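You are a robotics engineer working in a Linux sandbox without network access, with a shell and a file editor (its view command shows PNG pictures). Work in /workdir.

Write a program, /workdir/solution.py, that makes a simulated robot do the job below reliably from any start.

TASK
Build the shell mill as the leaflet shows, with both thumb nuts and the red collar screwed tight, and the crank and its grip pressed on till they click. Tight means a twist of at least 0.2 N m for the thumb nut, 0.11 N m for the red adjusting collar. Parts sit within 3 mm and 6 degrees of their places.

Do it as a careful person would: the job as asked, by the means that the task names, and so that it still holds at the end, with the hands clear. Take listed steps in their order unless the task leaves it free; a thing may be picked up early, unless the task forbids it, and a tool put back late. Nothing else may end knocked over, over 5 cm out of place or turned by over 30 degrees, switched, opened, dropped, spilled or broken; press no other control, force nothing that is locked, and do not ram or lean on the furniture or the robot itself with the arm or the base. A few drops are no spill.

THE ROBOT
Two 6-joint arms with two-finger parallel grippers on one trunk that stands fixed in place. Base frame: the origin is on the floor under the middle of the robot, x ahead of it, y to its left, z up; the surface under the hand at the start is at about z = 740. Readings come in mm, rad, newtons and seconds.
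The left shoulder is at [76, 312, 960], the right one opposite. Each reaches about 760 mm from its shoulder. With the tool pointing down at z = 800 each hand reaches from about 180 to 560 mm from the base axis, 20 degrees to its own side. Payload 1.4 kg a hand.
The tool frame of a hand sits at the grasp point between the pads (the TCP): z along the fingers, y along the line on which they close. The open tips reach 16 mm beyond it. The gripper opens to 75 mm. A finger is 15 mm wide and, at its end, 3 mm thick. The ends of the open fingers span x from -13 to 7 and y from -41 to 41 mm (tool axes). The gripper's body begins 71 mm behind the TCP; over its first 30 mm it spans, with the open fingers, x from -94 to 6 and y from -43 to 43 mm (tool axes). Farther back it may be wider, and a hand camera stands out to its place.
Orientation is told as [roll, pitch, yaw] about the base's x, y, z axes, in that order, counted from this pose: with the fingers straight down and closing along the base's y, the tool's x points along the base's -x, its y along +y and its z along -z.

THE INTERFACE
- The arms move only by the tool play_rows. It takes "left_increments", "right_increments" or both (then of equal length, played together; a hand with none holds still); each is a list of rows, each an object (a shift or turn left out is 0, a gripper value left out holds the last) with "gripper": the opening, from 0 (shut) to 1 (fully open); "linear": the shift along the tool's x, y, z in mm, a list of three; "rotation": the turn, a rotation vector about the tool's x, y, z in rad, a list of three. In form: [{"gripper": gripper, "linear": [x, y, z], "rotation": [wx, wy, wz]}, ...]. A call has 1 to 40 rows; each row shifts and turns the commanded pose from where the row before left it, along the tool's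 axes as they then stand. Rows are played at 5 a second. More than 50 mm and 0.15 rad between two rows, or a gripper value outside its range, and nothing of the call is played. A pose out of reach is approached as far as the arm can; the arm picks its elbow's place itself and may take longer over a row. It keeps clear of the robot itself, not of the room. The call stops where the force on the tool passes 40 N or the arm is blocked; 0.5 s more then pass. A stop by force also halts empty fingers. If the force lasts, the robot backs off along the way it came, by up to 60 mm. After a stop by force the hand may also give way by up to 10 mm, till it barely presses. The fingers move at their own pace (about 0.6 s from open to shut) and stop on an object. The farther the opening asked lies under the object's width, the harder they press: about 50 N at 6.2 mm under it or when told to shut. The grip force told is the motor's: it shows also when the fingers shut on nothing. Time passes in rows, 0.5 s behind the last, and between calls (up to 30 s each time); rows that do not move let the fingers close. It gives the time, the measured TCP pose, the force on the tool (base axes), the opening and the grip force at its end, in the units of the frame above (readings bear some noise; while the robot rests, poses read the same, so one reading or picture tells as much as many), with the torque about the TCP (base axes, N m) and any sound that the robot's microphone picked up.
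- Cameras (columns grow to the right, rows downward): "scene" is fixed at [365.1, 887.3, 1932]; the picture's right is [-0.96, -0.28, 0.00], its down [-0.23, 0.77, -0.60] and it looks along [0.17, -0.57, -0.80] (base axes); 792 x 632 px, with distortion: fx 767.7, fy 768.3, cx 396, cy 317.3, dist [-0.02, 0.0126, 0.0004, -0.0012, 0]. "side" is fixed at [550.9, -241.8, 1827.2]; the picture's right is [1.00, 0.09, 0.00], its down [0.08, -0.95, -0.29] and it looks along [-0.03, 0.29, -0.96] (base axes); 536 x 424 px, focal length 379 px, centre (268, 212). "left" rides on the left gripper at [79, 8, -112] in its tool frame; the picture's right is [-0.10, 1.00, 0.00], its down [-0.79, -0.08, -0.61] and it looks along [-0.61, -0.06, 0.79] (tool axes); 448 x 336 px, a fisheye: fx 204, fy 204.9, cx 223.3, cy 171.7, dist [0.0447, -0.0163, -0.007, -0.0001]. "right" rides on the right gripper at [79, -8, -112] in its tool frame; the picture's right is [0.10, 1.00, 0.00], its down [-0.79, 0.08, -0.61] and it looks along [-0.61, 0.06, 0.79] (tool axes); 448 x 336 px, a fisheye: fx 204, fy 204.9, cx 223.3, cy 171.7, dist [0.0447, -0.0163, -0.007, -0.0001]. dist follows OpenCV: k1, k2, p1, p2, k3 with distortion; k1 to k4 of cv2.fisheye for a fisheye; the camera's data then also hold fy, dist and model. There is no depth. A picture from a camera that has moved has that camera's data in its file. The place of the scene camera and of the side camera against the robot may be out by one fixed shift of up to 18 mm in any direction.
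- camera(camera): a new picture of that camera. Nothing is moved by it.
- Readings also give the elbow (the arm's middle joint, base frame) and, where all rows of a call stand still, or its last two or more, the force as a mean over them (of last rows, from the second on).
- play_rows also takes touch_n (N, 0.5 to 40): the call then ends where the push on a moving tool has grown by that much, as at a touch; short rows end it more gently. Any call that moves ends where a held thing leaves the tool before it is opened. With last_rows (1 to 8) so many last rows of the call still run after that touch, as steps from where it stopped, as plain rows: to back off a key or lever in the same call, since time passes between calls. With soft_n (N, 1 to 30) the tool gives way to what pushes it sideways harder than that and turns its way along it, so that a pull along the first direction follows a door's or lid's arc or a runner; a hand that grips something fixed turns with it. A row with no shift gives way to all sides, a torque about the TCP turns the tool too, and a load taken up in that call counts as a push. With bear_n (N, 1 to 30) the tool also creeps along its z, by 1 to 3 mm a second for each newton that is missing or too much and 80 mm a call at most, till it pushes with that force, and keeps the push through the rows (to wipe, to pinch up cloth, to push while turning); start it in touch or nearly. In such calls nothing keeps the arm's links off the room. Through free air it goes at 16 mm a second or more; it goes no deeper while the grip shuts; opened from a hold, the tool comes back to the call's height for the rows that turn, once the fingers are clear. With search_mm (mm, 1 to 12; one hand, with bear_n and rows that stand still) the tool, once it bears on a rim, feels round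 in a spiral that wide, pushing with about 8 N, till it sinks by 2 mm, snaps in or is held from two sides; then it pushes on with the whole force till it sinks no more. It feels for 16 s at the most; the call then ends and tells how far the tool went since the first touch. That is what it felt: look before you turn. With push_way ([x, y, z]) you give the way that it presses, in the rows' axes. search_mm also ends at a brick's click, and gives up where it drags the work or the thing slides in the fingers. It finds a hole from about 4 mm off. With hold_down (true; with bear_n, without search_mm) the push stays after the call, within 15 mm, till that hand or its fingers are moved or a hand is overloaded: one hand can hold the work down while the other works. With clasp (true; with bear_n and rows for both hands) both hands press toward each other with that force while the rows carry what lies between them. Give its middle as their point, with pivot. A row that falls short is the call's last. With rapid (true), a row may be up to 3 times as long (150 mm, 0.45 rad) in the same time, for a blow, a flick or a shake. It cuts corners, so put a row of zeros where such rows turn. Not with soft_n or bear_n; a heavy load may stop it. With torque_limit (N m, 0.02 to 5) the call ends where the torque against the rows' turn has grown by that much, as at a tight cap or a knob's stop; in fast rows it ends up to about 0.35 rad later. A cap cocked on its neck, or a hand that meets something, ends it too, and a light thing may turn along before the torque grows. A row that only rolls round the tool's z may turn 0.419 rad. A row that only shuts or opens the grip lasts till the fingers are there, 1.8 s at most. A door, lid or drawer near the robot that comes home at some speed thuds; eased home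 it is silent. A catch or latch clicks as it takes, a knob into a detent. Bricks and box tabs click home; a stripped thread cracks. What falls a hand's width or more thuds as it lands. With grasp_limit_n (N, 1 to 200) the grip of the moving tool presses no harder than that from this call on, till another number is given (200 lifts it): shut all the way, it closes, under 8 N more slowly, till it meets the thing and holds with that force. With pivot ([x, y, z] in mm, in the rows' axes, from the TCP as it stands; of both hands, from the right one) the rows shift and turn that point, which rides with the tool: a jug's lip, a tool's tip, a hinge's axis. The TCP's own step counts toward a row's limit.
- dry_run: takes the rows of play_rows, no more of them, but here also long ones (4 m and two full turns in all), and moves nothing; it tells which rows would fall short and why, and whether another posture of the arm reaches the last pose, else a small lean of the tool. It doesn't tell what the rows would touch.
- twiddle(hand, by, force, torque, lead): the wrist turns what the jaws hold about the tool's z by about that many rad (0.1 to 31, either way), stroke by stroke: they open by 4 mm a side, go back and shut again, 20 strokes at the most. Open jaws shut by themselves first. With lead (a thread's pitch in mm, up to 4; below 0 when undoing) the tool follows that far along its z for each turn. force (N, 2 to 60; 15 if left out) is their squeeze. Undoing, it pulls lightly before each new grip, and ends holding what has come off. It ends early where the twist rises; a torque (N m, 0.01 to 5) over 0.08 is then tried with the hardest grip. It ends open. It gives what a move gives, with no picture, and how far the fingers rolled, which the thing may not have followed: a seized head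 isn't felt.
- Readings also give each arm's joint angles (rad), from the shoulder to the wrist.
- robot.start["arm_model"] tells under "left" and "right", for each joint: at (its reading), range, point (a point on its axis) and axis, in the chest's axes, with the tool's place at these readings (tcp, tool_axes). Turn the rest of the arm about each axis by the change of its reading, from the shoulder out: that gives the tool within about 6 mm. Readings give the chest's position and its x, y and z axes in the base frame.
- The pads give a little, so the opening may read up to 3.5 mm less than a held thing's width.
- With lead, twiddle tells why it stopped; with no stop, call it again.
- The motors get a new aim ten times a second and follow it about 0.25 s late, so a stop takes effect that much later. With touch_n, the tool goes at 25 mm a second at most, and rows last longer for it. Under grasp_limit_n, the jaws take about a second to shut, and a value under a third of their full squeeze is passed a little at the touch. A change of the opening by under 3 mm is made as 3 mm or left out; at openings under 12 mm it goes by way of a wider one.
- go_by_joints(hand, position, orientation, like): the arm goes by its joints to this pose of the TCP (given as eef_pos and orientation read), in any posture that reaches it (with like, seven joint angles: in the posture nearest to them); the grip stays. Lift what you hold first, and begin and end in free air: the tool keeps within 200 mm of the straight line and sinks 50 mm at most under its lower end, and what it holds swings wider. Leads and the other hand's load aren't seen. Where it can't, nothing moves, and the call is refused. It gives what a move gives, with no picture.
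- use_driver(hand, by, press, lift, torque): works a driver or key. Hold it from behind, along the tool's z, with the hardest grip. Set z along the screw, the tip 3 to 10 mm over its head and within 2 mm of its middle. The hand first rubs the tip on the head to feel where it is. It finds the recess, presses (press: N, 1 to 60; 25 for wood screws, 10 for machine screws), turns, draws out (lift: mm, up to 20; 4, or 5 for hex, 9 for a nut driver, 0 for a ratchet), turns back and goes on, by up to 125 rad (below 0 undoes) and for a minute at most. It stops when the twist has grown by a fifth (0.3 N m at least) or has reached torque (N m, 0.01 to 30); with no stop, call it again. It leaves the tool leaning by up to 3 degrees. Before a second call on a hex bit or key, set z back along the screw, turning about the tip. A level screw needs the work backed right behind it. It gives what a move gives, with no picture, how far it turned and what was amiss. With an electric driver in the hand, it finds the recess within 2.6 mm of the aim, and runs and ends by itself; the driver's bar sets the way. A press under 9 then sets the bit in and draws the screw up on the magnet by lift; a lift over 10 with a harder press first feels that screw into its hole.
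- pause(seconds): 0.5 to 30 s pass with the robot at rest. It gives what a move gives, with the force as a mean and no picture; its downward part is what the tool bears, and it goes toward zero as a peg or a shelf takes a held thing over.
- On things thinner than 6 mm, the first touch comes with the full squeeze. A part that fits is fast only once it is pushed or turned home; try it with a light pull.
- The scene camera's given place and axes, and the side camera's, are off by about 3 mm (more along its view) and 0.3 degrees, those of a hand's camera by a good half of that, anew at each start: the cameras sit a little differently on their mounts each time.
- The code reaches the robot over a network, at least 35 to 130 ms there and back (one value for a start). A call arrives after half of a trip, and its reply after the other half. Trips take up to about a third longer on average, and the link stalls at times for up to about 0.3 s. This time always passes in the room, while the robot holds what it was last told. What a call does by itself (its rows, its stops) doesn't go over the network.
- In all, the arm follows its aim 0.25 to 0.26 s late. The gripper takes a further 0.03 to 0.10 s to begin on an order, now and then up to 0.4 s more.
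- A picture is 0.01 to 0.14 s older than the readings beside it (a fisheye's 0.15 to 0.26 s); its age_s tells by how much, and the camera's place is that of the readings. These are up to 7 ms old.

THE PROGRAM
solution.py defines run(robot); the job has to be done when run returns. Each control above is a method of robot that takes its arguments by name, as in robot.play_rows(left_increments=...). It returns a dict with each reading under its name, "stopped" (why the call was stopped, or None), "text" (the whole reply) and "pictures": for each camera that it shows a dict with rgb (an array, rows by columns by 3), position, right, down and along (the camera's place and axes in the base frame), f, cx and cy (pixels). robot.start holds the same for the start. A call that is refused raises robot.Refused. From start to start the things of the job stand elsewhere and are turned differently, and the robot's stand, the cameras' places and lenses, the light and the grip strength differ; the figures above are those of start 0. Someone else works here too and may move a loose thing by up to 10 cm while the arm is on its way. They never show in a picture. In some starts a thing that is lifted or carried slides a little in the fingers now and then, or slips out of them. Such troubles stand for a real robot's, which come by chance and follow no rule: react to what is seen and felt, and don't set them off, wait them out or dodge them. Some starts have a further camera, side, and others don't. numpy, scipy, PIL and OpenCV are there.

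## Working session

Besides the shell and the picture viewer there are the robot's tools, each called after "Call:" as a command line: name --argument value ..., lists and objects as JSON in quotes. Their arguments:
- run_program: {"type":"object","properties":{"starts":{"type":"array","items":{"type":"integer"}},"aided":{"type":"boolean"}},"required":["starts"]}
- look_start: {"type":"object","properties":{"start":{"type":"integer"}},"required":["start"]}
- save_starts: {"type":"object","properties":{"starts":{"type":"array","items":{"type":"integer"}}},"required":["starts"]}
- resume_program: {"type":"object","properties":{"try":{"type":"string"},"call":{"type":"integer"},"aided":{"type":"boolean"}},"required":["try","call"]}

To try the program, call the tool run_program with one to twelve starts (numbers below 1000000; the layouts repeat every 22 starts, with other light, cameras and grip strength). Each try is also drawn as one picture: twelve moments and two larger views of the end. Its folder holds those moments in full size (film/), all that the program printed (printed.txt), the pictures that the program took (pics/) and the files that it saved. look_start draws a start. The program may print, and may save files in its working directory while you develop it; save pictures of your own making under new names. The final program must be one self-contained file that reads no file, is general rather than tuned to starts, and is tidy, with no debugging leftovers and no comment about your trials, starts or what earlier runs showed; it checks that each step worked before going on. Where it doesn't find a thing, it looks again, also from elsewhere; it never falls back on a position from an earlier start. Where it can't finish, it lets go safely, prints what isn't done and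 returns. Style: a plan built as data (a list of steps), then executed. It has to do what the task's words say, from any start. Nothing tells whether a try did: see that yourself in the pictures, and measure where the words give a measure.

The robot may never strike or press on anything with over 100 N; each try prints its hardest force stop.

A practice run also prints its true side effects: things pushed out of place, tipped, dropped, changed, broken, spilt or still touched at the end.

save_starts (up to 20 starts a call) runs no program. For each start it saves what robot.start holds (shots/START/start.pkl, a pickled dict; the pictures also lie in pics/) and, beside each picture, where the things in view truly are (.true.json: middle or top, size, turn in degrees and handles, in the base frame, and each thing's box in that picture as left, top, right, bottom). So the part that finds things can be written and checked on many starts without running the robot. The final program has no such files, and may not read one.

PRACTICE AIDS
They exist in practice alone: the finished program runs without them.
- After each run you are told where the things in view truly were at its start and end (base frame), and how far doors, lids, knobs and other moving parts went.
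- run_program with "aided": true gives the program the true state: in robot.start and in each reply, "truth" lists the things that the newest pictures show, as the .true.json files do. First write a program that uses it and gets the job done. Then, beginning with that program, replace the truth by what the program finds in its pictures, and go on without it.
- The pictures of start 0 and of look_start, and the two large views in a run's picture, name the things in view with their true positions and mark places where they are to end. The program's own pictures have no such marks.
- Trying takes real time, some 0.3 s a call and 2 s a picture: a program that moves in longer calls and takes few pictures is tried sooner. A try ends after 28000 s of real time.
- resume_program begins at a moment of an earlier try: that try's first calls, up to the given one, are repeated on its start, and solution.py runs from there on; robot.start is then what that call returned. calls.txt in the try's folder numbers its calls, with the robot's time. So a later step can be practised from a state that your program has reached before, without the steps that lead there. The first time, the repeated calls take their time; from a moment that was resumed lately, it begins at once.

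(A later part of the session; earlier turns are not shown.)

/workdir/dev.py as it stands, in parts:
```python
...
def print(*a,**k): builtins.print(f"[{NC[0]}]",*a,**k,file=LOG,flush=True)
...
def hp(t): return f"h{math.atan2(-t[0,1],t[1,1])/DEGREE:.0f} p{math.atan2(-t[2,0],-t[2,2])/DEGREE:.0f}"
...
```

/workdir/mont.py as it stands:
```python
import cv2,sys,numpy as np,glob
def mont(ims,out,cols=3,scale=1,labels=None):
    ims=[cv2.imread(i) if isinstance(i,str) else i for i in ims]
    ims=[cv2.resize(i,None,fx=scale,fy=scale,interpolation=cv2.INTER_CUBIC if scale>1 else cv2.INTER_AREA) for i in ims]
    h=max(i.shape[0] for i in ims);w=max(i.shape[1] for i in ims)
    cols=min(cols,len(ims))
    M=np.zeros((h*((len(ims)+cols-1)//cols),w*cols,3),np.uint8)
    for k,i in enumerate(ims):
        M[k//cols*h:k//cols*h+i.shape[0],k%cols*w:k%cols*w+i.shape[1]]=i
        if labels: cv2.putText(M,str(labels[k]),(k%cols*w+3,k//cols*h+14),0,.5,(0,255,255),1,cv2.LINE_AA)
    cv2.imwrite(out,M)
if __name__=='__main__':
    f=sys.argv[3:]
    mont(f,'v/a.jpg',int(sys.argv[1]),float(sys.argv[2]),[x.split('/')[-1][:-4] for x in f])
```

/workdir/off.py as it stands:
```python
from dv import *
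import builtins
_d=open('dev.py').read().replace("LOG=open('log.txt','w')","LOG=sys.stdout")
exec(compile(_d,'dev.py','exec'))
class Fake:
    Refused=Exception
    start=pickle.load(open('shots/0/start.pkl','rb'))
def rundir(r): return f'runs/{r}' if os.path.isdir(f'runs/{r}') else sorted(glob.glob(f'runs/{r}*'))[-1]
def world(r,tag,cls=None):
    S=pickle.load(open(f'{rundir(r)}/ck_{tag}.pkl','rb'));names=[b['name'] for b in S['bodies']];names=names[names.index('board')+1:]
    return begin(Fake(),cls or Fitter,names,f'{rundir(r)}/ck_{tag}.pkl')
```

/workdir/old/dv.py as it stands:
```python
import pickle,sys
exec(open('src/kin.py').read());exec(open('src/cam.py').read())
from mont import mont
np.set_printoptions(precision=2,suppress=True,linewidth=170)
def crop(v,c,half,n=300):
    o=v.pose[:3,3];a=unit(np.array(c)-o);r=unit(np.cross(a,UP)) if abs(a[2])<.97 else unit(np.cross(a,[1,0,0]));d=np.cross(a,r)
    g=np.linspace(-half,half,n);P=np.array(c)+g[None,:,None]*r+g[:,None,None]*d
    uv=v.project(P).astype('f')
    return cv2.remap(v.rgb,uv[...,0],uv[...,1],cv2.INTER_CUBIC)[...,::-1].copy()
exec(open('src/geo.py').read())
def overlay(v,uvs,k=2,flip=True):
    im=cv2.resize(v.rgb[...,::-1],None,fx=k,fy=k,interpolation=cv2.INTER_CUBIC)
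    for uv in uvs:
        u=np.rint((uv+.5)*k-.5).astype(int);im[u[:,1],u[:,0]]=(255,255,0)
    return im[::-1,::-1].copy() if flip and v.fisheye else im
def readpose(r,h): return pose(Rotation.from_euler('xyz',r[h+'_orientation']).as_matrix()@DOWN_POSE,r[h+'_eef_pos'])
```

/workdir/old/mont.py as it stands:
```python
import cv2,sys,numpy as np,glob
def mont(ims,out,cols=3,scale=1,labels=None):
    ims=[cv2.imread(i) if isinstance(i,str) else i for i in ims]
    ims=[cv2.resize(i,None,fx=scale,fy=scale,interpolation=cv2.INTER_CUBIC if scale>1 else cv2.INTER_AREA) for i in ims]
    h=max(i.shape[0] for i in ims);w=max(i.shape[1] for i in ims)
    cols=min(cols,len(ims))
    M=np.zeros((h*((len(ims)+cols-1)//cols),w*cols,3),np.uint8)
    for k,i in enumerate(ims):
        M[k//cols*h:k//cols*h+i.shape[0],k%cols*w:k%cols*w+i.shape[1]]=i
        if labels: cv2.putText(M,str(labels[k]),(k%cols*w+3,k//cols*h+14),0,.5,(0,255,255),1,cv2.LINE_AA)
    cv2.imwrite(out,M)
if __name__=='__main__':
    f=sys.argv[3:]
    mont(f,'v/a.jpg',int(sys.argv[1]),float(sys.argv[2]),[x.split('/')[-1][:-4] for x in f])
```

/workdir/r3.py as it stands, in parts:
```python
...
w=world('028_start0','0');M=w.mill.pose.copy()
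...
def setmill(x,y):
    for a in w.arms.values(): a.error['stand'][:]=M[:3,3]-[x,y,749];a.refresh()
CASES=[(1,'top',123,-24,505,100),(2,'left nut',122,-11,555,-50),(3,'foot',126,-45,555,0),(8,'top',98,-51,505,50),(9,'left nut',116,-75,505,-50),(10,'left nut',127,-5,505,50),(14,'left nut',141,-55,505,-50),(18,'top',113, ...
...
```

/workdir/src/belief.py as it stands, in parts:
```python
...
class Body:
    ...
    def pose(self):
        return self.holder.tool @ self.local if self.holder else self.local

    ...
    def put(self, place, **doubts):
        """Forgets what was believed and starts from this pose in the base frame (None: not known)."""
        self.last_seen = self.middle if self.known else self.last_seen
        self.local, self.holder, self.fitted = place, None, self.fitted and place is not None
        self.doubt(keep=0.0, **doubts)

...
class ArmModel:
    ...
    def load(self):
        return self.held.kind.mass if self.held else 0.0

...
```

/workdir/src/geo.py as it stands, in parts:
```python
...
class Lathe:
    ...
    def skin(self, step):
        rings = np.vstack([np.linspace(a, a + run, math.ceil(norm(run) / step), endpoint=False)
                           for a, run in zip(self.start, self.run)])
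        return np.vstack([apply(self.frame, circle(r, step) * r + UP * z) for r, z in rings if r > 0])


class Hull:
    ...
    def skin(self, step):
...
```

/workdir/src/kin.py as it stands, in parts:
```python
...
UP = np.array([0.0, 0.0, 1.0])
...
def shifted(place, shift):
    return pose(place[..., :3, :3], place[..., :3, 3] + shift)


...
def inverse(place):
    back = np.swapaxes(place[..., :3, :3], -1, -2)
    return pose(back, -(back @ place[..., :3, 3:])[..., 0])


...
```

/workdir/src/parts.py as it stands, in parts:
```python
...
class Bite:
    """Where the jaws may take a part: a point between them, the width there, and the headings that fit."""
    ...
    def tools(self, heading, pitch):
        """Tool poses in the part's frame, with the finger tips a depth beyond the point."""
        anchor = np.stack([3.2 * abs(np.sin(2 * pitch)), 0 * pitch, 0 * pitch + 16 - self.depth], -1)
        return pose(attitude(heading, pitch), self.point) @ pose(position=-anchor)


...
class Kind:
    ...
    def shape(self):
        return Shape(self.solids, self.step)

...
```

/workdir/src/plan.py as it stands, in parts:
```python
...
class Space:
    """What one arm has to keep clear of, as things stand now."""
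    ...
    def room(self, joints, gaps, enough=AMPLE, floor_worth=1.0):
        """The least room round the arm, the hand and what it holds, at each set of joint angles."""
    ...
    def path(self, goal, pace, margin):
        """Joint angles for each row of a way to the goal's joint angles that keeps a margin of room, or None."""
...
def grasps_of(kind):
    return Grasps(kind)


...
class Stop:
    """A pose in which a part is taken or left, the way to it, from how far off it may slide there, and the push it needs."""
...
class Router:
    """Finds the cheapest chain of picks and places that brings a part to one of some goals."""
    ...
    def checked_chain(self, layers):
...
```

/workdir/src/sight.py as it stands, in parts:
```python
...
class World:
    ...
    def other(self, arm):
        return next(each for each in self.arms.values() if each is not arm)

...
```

```bash
cd /workdir && cat src/find.py; ls runs | tail -20; cat shots/2/pics/*scene.true.json | head -c 1500
```

```text
# ---------------------------------------------------------------- finding loose parts

# Mean and spread of log(red / green), log(blue / green) and log(green), counted from the board's colour.
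PAINTS = {
    "board": ((0.0, 0.0, 0.0), (0.04, 0.045, 0.18)),
    "table": ((0.13, -0.13, -0.28), (0.05, 0.08, 0.18)),
    "wood": ((0.18, -0.2, -0.45), (0.09, 0.11, 0.45)),
    "steel": ((-0.05, 0.12, -0.4), (0.11, 0.18, 0.5)),
    "grey": ((-0.16, 0.31, -0.3), (0.07, 0.09, 0.35)),
    "white": ((-0.16, 0.28, 0.35), (0.08, 0.1, 0.3)),
    "brass": ((0.14, -0.72, -0.45), (0.12, 0.24, 0.5)),
    "yellow": ((-0.01, -0.5, 0.05), (0.06, 0.2, 0.3)),
    "orange": ((0.45, -0.36, -0.35), (0.12, 0.16, 0.4)),
    "red": ((0.8, 0.12, -0.8), (0.2, 0.12, 0.4)),
    "green": ((-0.68, -0.1, -0.7), (0.25, 0.09, 0.45)),
    "blue": ((-0.35, 0.65, -0.8), (0.15, 0.2, 0.4)),
}
PAINT = {name: index for index, name in enumerate(PAINTS)}
BENCH = np.array([[-276.0, -600.0], [260.0, 560.0]])
COMPASS = np.array([swung(swung(*np.eye(3)[:2], 2.39996 * k)[0], UP, math.asin(k / 60))[0] for k in np.arange(-59.5, 60)])
EDGE_SAMPLES, PAINT_SAMPLES = 44, 16


def lattice(low, high, step):
    """Points of a level grid, as an array of rows by columns by 3."""
    x, y = np.meshgrid(*(np.arange(a, b + 0.1, step) for a, b in zip(low, high)), indexing="ij")
    return np.stack([x, y, 0 * x], -1)


def sample(image, uv, layer=()):
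    rows, columns = image.shape[-2:]
    return image[(*layer, *(np.clip(uv[..., k] + 0.5, 0, end - 1).astype(np.int32) for k, end in ((1, rows), (0, columns))))]


@cache
def aspects(shape):
    """For each direction of the compass: points on edges, points a little along these, and painted points."""
    points, paints, count = [], [], np.arange(300)
    for direction in COMPASS:
        eye = shape.middle + 300 * direction
        edges, ways = shape.edges(eye, 1.5)
        disc = swung(*np.linalg.svd(direction[None])[2][1:], 2.39996 * count)[0] * np.sqrt(count / 300)[:, None]
        rays = unit(shape.middle + shape.radius * disc - eye)
        depth, solid = shape.cast(eye, rays)
        hits = np.flatnonzero(np.isfinite(depth))
        hits = hits[np.linspace(0, len(hits) - 1, PAINT_SAMPLES).astype(int)]
        pick = np.linspace(0, len(edges) - 1, EDGE_SAMPLES).astype(int)
        points.append(np.vstack([edges[pick], edges[pick] + ways[pick], eye + rays[hits] * depth[hits, None]]))
        paints.append([PAINT[shape.solids[index].paint] for index in solid[hits]])
    return np.array(points, np.float32), np.array(paints)


@dataclass
class Offer:
    """A pose in which a shape may lie."""
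    score: float
    shape: Shape
    place: np.ndarray
    doubts: dict

    def meets(self, other):
        return (self.shape.distance(apply(inverse(self.place) @ other.place, other.shape.skin)) < 3).mean() > 0.05


class Chart:
    """A view with the odds of each paint at each pixel, and the pixels that nothing known covers."""

    def __init__(self, world, view):
        self.view, eye = view, view.pose[:3, 3]
        pixels = lattice((0, 0), np.array(view.rgb.shape[:2]) - 1, 2)[..., 1::-1] + 0.5
        self.rays = view.rays(pixels) @ view.pose[:3, :3].T
        self.open = view.shows(pixels)
        for shape, place in view.hands + [(thing.shape, thing.pose) for thing in world.things]:
            self.cover(shape, place)
        shades = np.log(cv2.GaussianBlur(view.rgb.astype(np.float32), (0, 0), 0.7) + 12)
        uv = view.project(apply(world.mill.pose, lattice(*BOARD, 20).reshape(-1, 3)))
        uv = uv[sample(self.free, uv)]
        if len(uv):
            shades -= np.median(sample(shades.transpose(2, 0, 1), uv, [slice(None)]), 1)
        tints = shades @ np.array([[1, 0, 0], [-1, -1, 1], [0, 1, 0]], np.float32)
        odds = np.array([np.exp(-0.5 * (((tints - np.float32(mean)) / np.float32(spread)) ** 2).sum(-1)) / math.prod(spread)
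                         for mean, spread in PAINTS.values()])
        self.paints = (255 * odds / (odds + 0.5 * (odds[0] + odds[1]) + 4)).astype(np.uint8)
        angle, strength = view.edges
        strength = np.clip(strength / 20 - 0.3, 0, 1) * self.free
        total, *aligned = (cv2.GaussianBlur(strength * part, (0, 0), 5) for part in (1, np.cos(2 * angle), np.sin(2 * angle)))
        self.busy = total - 0.75 * np.hypot(*aligned)

    def cover(self, shape, place):
        eye = apply(inverse(place), self.view.pose[:3, 3])
        self.open[self.open] = np.isinf(shape.cast(eye, self.rays[self.open] @ place[:3, :3])[0])
        self.free = cv2.erode(self.open.repeat(2, 0).repeat(2, 1).astype(np.uint8), np.ones((5, 5))) > 0


class Finder:
    """Finds loose parts in several views by their paint and their edges."""

    def __init__(self, world, views):
        self.world, self.charts = world, [Chart(world, view) for view in views]
        self.grid = apply(world.mill.pose, lattice(*BENCH, 4))
        self.grid[..., 2] = world.floor(self.grid) + 12
        self.pixels = [view.project(self.grid) for view in views]
        self.nearness = [(300 / norm(self.grid - view.pose[:3, 3])) ** 4 for view in views]
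        pale = self.from_above([chart.paints[[PAINT["grey"], PAINT["white"]]].max(0) / 255 for chart in self.charts], 1e-3)
        pale = cv2.morphologyEx((pale > 0.5).astype(np.uint8), cv2.MORPH_CLOSE, np.ones((5, 9)))
        _, labels, stats, _ = cv2.connectedComponentsWithStats(cv2.morphologyEx(pale, cv2.MORPH_OPEN, np.ones((9, 19))))
        self.clutter = (labels > 0) & (stats[labels, cv2.CC_STAT_AREA] > 400)

    def leaflet(self):
        """Along the mill's y: how far behind the mill the table is free."""
        x, y = (np.arange(low, high + 0.1, 4) for low, high in BENCH.T)
        behind = np.where(self.clutter & (x[:, None] > BOARD[1, 0]) & (y > -300), x[:, None], x[-1]).min(0)
        return y, cv2.erode(behind[None], np.ones((1, 11)))[0] - 4

    def weights(self):
        return np.array([sample(chart.free, uv) for chart, uv in zip(self.charts, self.pixels)]) * self.nearness

    def from_above(self, images, caution=0.2):
        """One image for each chart, merged into a map of the bench."""
        weights = self.weights()
        return (weights * [sample(image, uv) for image, uv in zip(images, self.pixels)]).sum(0) / (weights.sum(0) + caution)

    def spots(self, shape, count=3):
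        """The places on the bench that look most like a shape, each with the charts that show it best."""
        painted = self.from_above([chart.paints[PAINT[shape.solids[0].paint]] / 255 for chart in self.charts])
        busy = self.from_above([chart.busy for chart in self.charts]) * (1 - cv2.dilate(self.clutter * 1.0, np.ones((13, 13))))
        heat = cv2.GaussianBlur((painted + 0.03) * busy, (0, 0), shape.radius / 10, borderType=cv2.BORDER_CONSTANT)
        for _ in range(count):
            spot = self.grid.reshape(-1, 3)[heat.argmax()]
            near = norm(self.grid - spot) < 0.7 * shape.radius + 16
            heat[near] = 0
            yield spot, [self.charts[index] for index in np.argsort(-self.weights()[:, near].sum(1))[:3]]

    def lay(self, shape, rest, numbers):
        """Poses on the bench for rows of x, y, yaw and a tilt that counts only across a step."""
        places = pose(yawed(numbers[:, 2]) @ rest, numbers[:, :3] * [1, 1, 0]) @ pose(position=-shape.middle)
        skin = shape.skin[::1 + len(shape.skin) // 70]
        points = apply(places, skin)
        heights = self.world.floor(points)
        slope = ((heights.mean(1, keepdims=True) - heights)[..., None] * points).mean(1).round(3) * [1, 1, 0]
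        downhill = np.sign(slope) * (abs(slope) == abs(slope).max(1, keepdims=True))
        rotations = turn(np.cross(UP, downhill) * numbers[:, 3:]) @ places[:, :3, :3]
        places = pose(rotations, numbers[:, :3] * [1, 1, 0]) @ pose(position=-shape.middle)
        points = apply(places, skin)
        return shifted(places, UP * (self.world.floor(points) - points[..., 2]).max(1, keepdims=True))

    @staticmethod
    def score(shape, places, charts, blur):
        """How well the charts back each of these poses."""
        (points, paints), sums, counts = aspects(shape), 0.0, 0.3
        for chart in charts:
            view = chart.view
            aspect = ((apply(inverse(places), [view.pose[:3, 3]])[:, 0] - shape.middle) @ COMPASS.T).argmax(1)
            local = (inverse(view.pose) @ places).astype(np.float32)
            uv = view.pixels(points[aspect] @ local[:, :3, :3].transpose(0, 2, 1) + local[:, None, :3, 3])
            edges, ahead, painted = np.split(uv, [EDGE_SAMPLES, 2 * EDGE_SAMPLES], 1)
            signs = (view.edge_score(edges, (ahead - edges)[..., ::-1] * [1, -1], blur),
                     sample(chart.paints, painted, [paints[aspect]]) / 255)
            free = sample(chart.free, edges), sample(chart.free, painted)
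            sums = sums + np.array([(sign * shown).mean(1) for sign, shown in zip(signs, free)])
            counts = counts + np.array([shown.mean(1) for shown in free])
        edges, paint = sums / counts
        return (edges + 0.02 * blur) * (paint + 0.5)

    def search(self, shape, rest, spot, charts, crowd):
        """The score and the pose of the best fit near a spot, for a shape that lies on one of its sides."""
        random = self.world.random
        numbers = random.normal([*spot[:2], 0, 0.2], [2 + 0.22 * shape.radius] * 2 + [9, 0.35],
                                (int(crowd * (2 + shape.radius / 8)), 4))
        for blur in (5.0, 2.5, 2.5, 2.5, 1.2, 1.2)[int(shape.radius < 25):]:
            places = self.lay(shape, rest, numbers)
            scores = self.score(shape, places, charts, blur)
            best = numbers[np.argsort(-scores)[:crowd // 5]]
            steps = random.normal(size=(crowd, 4)) * [1, 1, 2 / shape.radius, 2 / shape.radius] * blur * 0.6
            numbers = np.vstack([best, best[(random.random(crowd) ** 2 * len(best)).astype(int)] + steps])
        return scores.max(), places[scores.argmax()]

    def offer(self, shape, place, charts):
        outline = apply(place, shape.middle + (shape.skin - shape.middle) * (1 + 3 / shape.radius))
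        loose = np.ptp(self.world.floor(outline)) > 1 or abs(place[2, 2]) < 0.9
        doubts = dict(tilt=5.0, height=1.5) if loose else dict(tilt=0.3, height=0.2)
        place, support = refine([chart.view for chart in charts], shape, place, self.world.things,
                                spreads(yaw=6.0, level=3.0, **doubts))
        score = (self.score(shape, place[None], charts, 1.2)[0] + support) / 2
        return Offer(score * (0.95 + 0.05 * place[2, 2]), shape, place, doubts)

    def offers(self, kind, count):
        """The best fit of a kind at each of its likeliest spots."""
        tries = [(self.search(kind.shape, rest, spot, charts, 50), rest, spot, charts)
                 for spot, charts in self.spots(kind.shape, count) for rest in kind.rests]
        bar = 0.6 * max(score for (score, _), *_ in tries)
        for (score, place), rest, spot, charts in tries:
            if score > bar:
                yield self.offer(kind.shape, place, charts)
                yield self.offer(kind.shape, self.search(kind.shape, rest, spot, charts, 120)[1], charts)

    def share_out(self, bodies, count, least):
        """Gives each body a site of its own, so that together they fit best."""
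        offers = [offer for kind in dict.fromkeys(body.kind for body in bodies) for offer in self.offers(kind, count)]
        sites, best, scores = [], {}, np.zeros((len(bodies), len(offers) + len(bodies)))
        for offer in sorted(offers, key=lambda offer: -offer.score):
            site = next((index for index, first in enumerate(sites) if first.meets(offer)), len(sites))
            if site == len(sites):
                sites.append(offer)
            for row, body in enumerate(bodies):
                if body.shape is offer.shape:
                    scores[row, site] = best.setdefault((row, site), offer).score
        for row, site in zip(*linear_sum_assignment(-np.maximum(scores, 0.22))):
            body = bodies[row]
            body.score = scores[row, site]
            if body.score > least:
                body.put(best[row, site].place, level=1.5, yaw=120 / body.shape.radius, **best[row, site].doubts)
                for chart in self.charts:
                    chart.cover(body.shape, body.pose)

    def find(self, bodies):
        """Places the large parts first, and among these the clearest first, as each find hides false leads."""
        for radius, count, least in ((30, 4, 0.46), (0, 5, 0.46), (0, 5, 0.36), (0, 5, 0.22)):
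            self.share_out([body for body in bodies if not body.known and body.shape.radius > radius], count, least)
019_start0
020_start0
021_start0
022_start0
023_start0
024_start0
025_start0
026_start0
027_start0
027_start1
027_start16
027_start2
027_start20
027_start3
028_start0
028_start1
028_start12
028_start4
028_start5
028_start7
{"time_s": 0.0, "things": [{"name": "meal drawer", "centre": [626.0, -214.0, 771.0], "size": [100.0, 118.0, 45.0], "yaw": 1.0, "tilt": 0, "foot_top_z": [749.0, 794.0], "box": [407, 369, 466, 436]}, {"name": "brass foot bush", "centre": [437.0, -92.0, 759.0], "size": [22.0, 22.0, 20.0], "yaw": 62.0, "tilt": 0, "foot_top_z": [749.0, 769.0], "box": [329, 338, 341, 351]}, {"name": "mill spindle", "centre": [580.0, 95.0, 822.0], "size": [16.0, 16.0, 146.0], "yaw": -90.0, "tilt": 0, "foot_top_z": [749.0, 895.0], "box": [407, 224, 416, 272]}, {"name": "orange sweeper", "centre": [326.0, -206.0, 755.0], "size": [44.0, 18.0, 12.0], "yaw": -23.0, "tilt": 0, "foot_top_z": [749.0, 761.0], "box": [257, 392, 280, 405]}, {"name": "cone burr", "centre": [370.0, 160.0, 761.0], "size": [36.0, 36.0, 24.0], "yaw": 105.0, "tilt": 0, "foot_top_z": [749.0, 773.0], "box": [306, 237, 323, 254]}, {"name": "feed worm", "centre": [375.0, -460.0, 761.0], "size": [24.0, 24.0, 25.0], "yaw": -72.0, "tilt": 0, "foot_top_z": [749.0, 774.0], "box": [265, 538, 282, 556]}, {"name": "burr housing", "centre": [424.0, 349.0, 765.0], "size": [137.0, 60.0, 32.0], "yaw": -26.0, "tilt": 0, "foot_top_z": [749.0, 781.0], "box": [321, 171, 372, 201]}, {"name": "ring burr", "centre": [471.0, -437.0, 762.0], "size": [58.0, 58.0, 26.0], "yaw": -160.0, "tilt": 0, "foot_top_z": [749.0, 775.0], "box": [318, 511, 356, 553]}, {"name": "green hopper", "centre": [656.0, -415.0, 766.0], "size":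 [137.0, 82.0, 40.0], "yaw": -5.0, "til
```

```bash
cd /workdir && cat dv.py && cat > r5.py <<'E'
from r3 import *
sp=w.parts['spindle'];import dv
dv.print=lambda *a:None
for hb in (134,):
  sp.kind.bites[:]=[Bite((0,0,hb),8,depth=7)];grasps_of.cache_clear()
  for L,n,x,y,mx,my in CASES:
    b=w.parts[n];b.put(M@pose(position=(x,y,-9)));top=b.shape.skin[:,2].max();out=[]
    for dx in (-20,0,30,45):
        setmill(mx+dx,my)
        R=Router(w,sp);st=Stop(sp.pose,UP*32);goal=Stop(shifted(b.pose,UP*(top-11)),UP*30)
        R.spaces=[Space(w,a,[sp,b],[w.other(a).home]) for a in w.arms.values()]
        c,stops,holds=R.checked_chain([[st],[goal]])
        if c<np.inf:
            side,fam=divmod(holds[0],len(R.tables[st])//2)
            t,l=(np.where(R.grasps.family==fam,R.costs[s][side],np.inf).argmin() for s in stops)
            out.append(f"{'LR'[side]} {c:.1f} {hp(sp.pose@R.grasps.tools[t])}>{hp(goal.place@R.grasps.tools[l])}")
        else: out.append('FAIL')
    builtins.print(hb,L,n,*out,sep=' | ');b.put(None)
E
time python3 r5.py
```

```text
import pickle,sys,os,glob
for _m in 'head kin geo parts cam belief arm sight find plan job fit run'.split():
    if os.path.exists(f'src/{_m}.py'): exec(compile(open(f'src/{_m}.py').read(),f'src/{_m}.py','exec'))
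from mont import mont
np.set_printoptions(precision=2,suppress=True,linewidth=170)
def crop(v,c,half,n=300,pts=()):
    c=np.array(c);o=v.pose[:3,3];a=unit(c-o);r=unit(np.cross(a,UP)) if abs(a[2])<.97 else unit(np.cross(a,[1,0,0]));d=np.cross(a,r)
    g=np.linspace(-half,half,n);P=c+g[None,:,None]*r+g[:,None,None]*d
    uv=v.project(P).astype('f');im=cv2.remap(v.rgb,uv[...,0],uv[...,1],cv2.INTER_CUBIC)[...,::-1].copy()
    for P in pts:
        Q=(P-o)/((P-o)@a)[:,None]*np.linalg.norm(c-o)
        for u in (np.c_[Q@r,Q@d]/half+1)/2*(n-1):
            if abs(u).max()<5000: cv2.circle(im,tuple(int(x*8) for x in u),6,(255,255,0),-1,cv2.LINE_AA,3)
    return im
def overlay(v,uvs,k=2,flip=True):
    im=cv2.resize(v.rgb[...,::-1],None,fx=k,fy=k,interpolation=cv2.INTER_CUBIC)
    for uv in uvs:
        u=np.rint((uv+.5)*k-.5).astype(int);im[u[:,1],u[:,0]]=(255,255,0)
    return im[::-1,::-1].copy() if flip and v.fisheye else im
134 | 1 | top | L 4.0 h-10 p40>h-10 p40 | L 4.0 h-10 p45>h-10 p45 | L 4.0 h-10 p50>h-10 p50 | L 4.0 h-10 p55>h-10 p55
134 | 2 | left nut | L 4.0 h-20 p65>h-40 p65 | R 4.1 h20 p60>h40 p60 | R 4.1 h20 p65>h0 p65 | R 4.1 h20 p70>h40 p70
134 | 3 | foot | L 4.1 h-20 p65>h-10 p65 | R 4.1 h20 p65>h20 p65 | R 4.1 h20 p70>h40 p70 | R 4.1 h20 p80>h40 p80
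134 | 8 | top | L 4.0 h-10 p45>h-30 p45 | L 4.0 h-10 p45>h-30 p45 | L 4.0 h-10 p50>h-20 p50 | L 4.1 h-10 p65>h-60 p65
134 | 9 | left nut | R 4.0 h40 p40>h20 p40 | R 4.0 h50 p45>h20 p45 | R 4.0 h20 p50>h20 p50 | R 4.1 h20 p55>h30 p55
134 | 10 | left nut | L 4.0 h-10 p45>h-40 p45 | L 4.0 h-10 p50>h-40 p50 | L 4.0 h-10 p55>h-40 p55 | L 4.0 h-10 p60>h-40 p60
134 | 14 | left nut | R 4.0 h40 p40>h20 p40 | R 4.0 h50 p45>h20 p45 | R 4.0 h20 p55>h20 p55 | R 4.0 h20 p55>h20 p55
134 | 18 | top | L 4.0 h-20 p55>h-40 p55 | L 4.0 h-20 p60>h-40 p60 | L 4.1 h-20 p65>h-40 p65 | L 4.2 h-10 p90>h-60 p90
134 | 21 | foot | L 4.0 h-10 p50>h-10 p50 | L 4.0 h-10 p55>h-10 p55 | L 4.3 h-10 p55>h-10 p55 | L 5.0 h-10 p60>h-10 p60
134 | 6 | top | L 4.0 h-20 p45>h-20 p45 | L 4.0 h-20 p50>h-20 p50 | L 4.0 h-20 p55>h-20 p55 | L 4.0 h-20 p60>h-20 p60
real	0m12.827s
user	0m19.499s
sys	0m0.164s
```

```bash
cd /workdir && grep -h "out of reach" runs/*/log.txt runs/*/printed.txt 2>/dev/null | cut -c1-330 | head -12; grep -n -B6 -A14 "TEXT.*out of reach" runs/028_start7/log.txt | cut -c1-200 | head -40; cat a1.py; grep -h STOPPED runs/028*/log.txt | cut -c1-250
```

```text
[61] TEXT left hand out of reach, approached as far as the arm can: row 2 (row 2: joint 4 at its end (1 is at the shoulder); short by 16.0 mm and 0.0 rad) {'stopped': None, 't': 95.0, 'stops so far': 5}
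[1192] TEXT right hand out of reach, approached as far as the arm can: row 1 (row 1: the arm can't take that pose from this posture; short by 0.0 mm and 0.07 rad)
<run_path>.Setback: right hand out of reach, approached as far as the arm can: row 1 (row 1: the arm can't take that pose from this posture; short by 0.0 mm and 0.07 rad)
[77] TEXT right hand out of reach, approached as far as the arm can: row 1 (row 1: the arm can't take that pose from this posture; short by 0.0 mm and 0.07 rad)
<run_path>.Setback: right hand out of reach, approached as far as the arm can: row 1 (row 1: the arm can't take that pose from this posture; short by 0.0 mm and 0.07 rad)
[938] TEXT left hand out of reach, approached as far as the arm can: row 1 (row 1: the arm can't take that pose from this posture; short by 0.0 mm and 0.087 rad)
[938] Setback: left hand out of reach, approached as far as the arm can: row 1 (row 1: the arm can't take that pose from this posture; short by 0.0 mm and 0.087 rad)
[376] TEXT left hand out of reach, approached as far as the arm can: row 1 (row 1: the arm can't take that pose from this posture; short by 0.0 mm and 0.07 rad)
[376] Setback: left hand out of reach, approached as far as the arm can: row 1 (row 1: the arm can't take that pose from this posture; short by 0.0 mm and 0.07 rad)
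179-[362]   gate miss [-1.63  1.88  3.79] [ 0.77  0.52 -0.15]
180-[366]   track 0.65 slid 0.1 0.1
181-[366]   gate miss [-1.17  1.26  3.87] [ 0.41  0.41 -0.18]
182-[367]   sink [ 0.37  0.08 -3.65] [ 0.18  0.17 -0.05]
183-[375]   sink [ 0.51 -0.62 -0.01] [-0.16 -0.18 -0.15]
184-[375]   lowered [ 0.51 -0.62 67.99] short 0.0
185:[376] TEXT left hand out of reach, approached as far as the arm can: row 1 (row 1: the arm can't take that pose from this posture; short by 0.0 mm and 0.07 rad)
186-[376] Setback: left hand out of reach, approached as far as the arm can: row 1 (row 1: the arm can't take that pose from this posture; short by 0.0 mm and 0.07 rad)
187-[376]    at perform lower leave let_go glide arrive follow play play
188-[376] CHECKPOINT f376 t 604.7 cpu 49
189-[378] Setback: the left arm finds no clear way
190-[378]    at recover free_hands park travel
191-[378] CHECKPOINT f378 t 608.9 cpu 49
192-[379] Setback: the left arm finds no clear way
193-[379]    at recover free_hands park travel
194-[379] CHECKPOINT f379 t 609.8 cpu 49
195-[380] Setback: the left arm finds no clear way
196-[380]    at recover free_hands park travel
197-[380] CHECKPOINT f380 t 610.6 cpu 49
198-[381] Setback: the left arm finds no clear way
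199-[381]    at recover free_hands park travel
from dv import *
import sys
T=pickle.load(open(f'runs/{sys.argv[1]}/trace.pkl','rb'))
np.set_printoptions(precision=3,suppress=True,linewidth=200)
for t in T:
    if int(sys.argv[2])<=t[-1]<=int(sys.argv[3]): print(t[-1],t[0],t[1],'aim-mot',t[3],'short',t[4],'tool',(t[7]@t[4])[3:].round(1))
[477] STOPPED stopped in row 5 (left hand): the held thing left the tool; the commanded pose is now the measured one
[930] STOPPED stopped in row 8 (left hand): the arm was blocked; the commanded pose is now the measured one
[261] STOPPED stopped in row 5 (left hand): the held thing left the tool; the commanded pose is now the measured one
[416] STOPPED stopped in row 8 (right hand): the held thing left the tool; the commanded pose is now the measured one
[789] STOPPED stopped in row 4 (left hand): the held thing left the tool; the commanded pose is now the measured one
[916] STOPPED stopped in row 8 (right hand): the arm was blocked; the commanded pose is now the measured one
```

```bash
cd /workdir && cat > /tmp/q.py <<'E'
import sys;sys.path.insert(0,'/workdir')
from off import *
R=pickle.load(open('runs/028_start7/rec.pkl','rb'))
for tag in ('f376','f378'):
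    w=world('028_start7',tag);a=w.arms['left'];print((inverse(w.mill.pose)@a.tool)[:3,3],hp(a.tool),a.gap,a.motors)
    print(Space(w,a).room(a.joints[None],a.gap))
    for m in (18,10,5): print(m,Space(w,a).path(a.home,20,m) is not None)
E
python3 /tmp/q.py; sed -n '375,378p' runs/028_start7/calls.txt | cut -c1-600; ls runs/028_start7 | head -30
```

```text
[376] [-8.61 -0.18 95.55] h1 p65 73.6 [ 0.84  1.02  1.2  -0.03  2.3   0.41]
[376] [10.69]
[376] 18 False
[376] 10 True
[376] 5 True
[378] [-8.61 -0.18 95.55] h1 p65 73.6 [ 0.84  1.02  1.2  -0.03  2.3   0.41]
[378] [10.69]
[378] 18 False
[378] 10 True
[378] 5 True
375 602.9 s play_rows
376 604.7 s play_rows
377 608.1 s play_rows
378 608.9 s play_rows
calls.txt
ck_0.pkl
ck_1.pkl
ck_2.pkl
ck_3.pkl
ck_4.pkl
ck_5.pkl
ck_6.pkl
ck_end.pkl
ck_f376.pkl
ck_f378.pkl
ck_f379.pkl
ck_f380.pkl
ck_f381.pkl
ck_f382.pkl
ck_f383.pkl
ck_f384.pkl
ck_f385.pkl
ck_f386.pkl
ck_f387.pkl
ck_f388.pkl
ck_f389.pkl
ck_f390.pkl
ck_f391.pkl
ck_f89.pkl
film
film.png
log.txt
pics
printed.txt
```

```bash
cd /workdir && cp -r src old/src_028 && grep -h -B3 -A4 "STOPPED" runs/028*/log.txt | grep -v CHECKPOINT | cut -c1-150; grep -n "gap=" src/*.py | cut -c1-170
```

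```text
[471]   lowered [  1.11  -0.37 143.78] short 0.0
[474]   seated [  0.04   0.02 144.45] [-0.09 -0.4   1.04] 0.53
[477] STOPPED stopped in row 5 (left hand): the held thing left the tool; the commanded pose is now the measured one
[477] Setback: stopped in row 5 (left hand): the held thing left the tool; the commanded pose is now the measured one
[477]    at perform lower bring fetch confirm close_ups view travel arrive follow play play
[480]   confirm bridge 0.71
--
[927]   gap 21.0 22 57.2
[928]   press 14 False [ -0.79  -0.15 196.98]
[929]   press 24 False [ -0.69  -0.24 196.59]
[930] STOPPED stopped in row 8 (left hand): the arm was blocked; the commanded pose is now the measured one
[930] TEXT heard: snap
[930]   press 34.0 True [  0.26  -1.71 194.16]
[934]   track 0.57 slid 1.0 1.3
[934]   swing 1.3 [  0.12  -0.48 195.6 ]
--
[257]   grasp miss [-0.6   0.44  0.32]
[258]   gap 21.4 23 55.9
[260]   track 0.66 slid 0.2 0.1
[261] STOPPED stopped in row 5 (left hand): the held thing left the tool; the commanded pose is now the measured one
[262] Setback: the worm has slipped out of the jaws
[262]    at perform lower bring carry travel arrive follow play play
[268] found worm:0.59
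--
[412]   grasp miss [ 1.31 -0.32  0.11]
[413]   gap 19.8 21 56.1
[415]   track 0.49 slid 0.9 0.8
[416] STOPPED stopped in row 8 (right hand): the held thing left the tool; the commanded pose is now the measured one
[417] Setback: the hopper has slipped out of the jaws
[417]    at perform lower bring carry travel arrive follow play play
[423] found hopper:0.53
--
[784]    tighten 1.23 0.4 -31.1 26.4 [-7.2, 2.5, -0.5]
[787]   height 1 0.49 [-0.01  0.06  0.55] 1409.7
[788]    piece 0.06 25.7 [ 1.81 -1.71  0.23]
[789] STOPPED stopped in row 4 (left hand): the held thing left the tool; the commanded pose is now the measured one
[789] Setback: stopped in row 4 (left hand): the held thing left the tool; the commanded pose is now the measured one
[789]    at perform screw run_down turns_freely swing follow play play
[792]   stroke left 55.0 19.270422048691767 -79.27042204869177
--
[913]   gap 20.8 22 56.0
[914]   press 14 False [ -0.05  -1.53 197.32]
[915]   press 24 False [  0.65  -1.12 197.28]
[916] STOPPED stopped in row 8 (right hand): the arm was blocked; the commanded pose is now the measured one
[916] TEXT heard: snap
[916]   press 34.0 True [  1.74  -0.66 195.26]
[919]   track 0.58 slid 0.3 0.4
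[919]   swing 3.1 [  1.21  -0.67 196.31]
src/arm.py:106:    def play(self, rows, path=(), gap=None, **options):
src/arm.py:185:        self.play([], gap=gap, **options)
src/fit.py:276:        turner.arm.glide(shifted(turner.arm.tool, 5 * UP - 25 * turner.arm.tool[:3, 2]), gap=turner.bite.width + SPARE_GAP)
src/fit.py:323:            self.swing(heading, free=False, **({} if index else dict(gap=0.0, grasp_limit_n=10)))
src/fit.py:351:            self.swing(self.first, gap=self.bite.width + SPARE_GAP)
src/job.py:235:        arm.glide(shifted(arm.tool, way), gap=arm.gap + SPARE_GAP)
```

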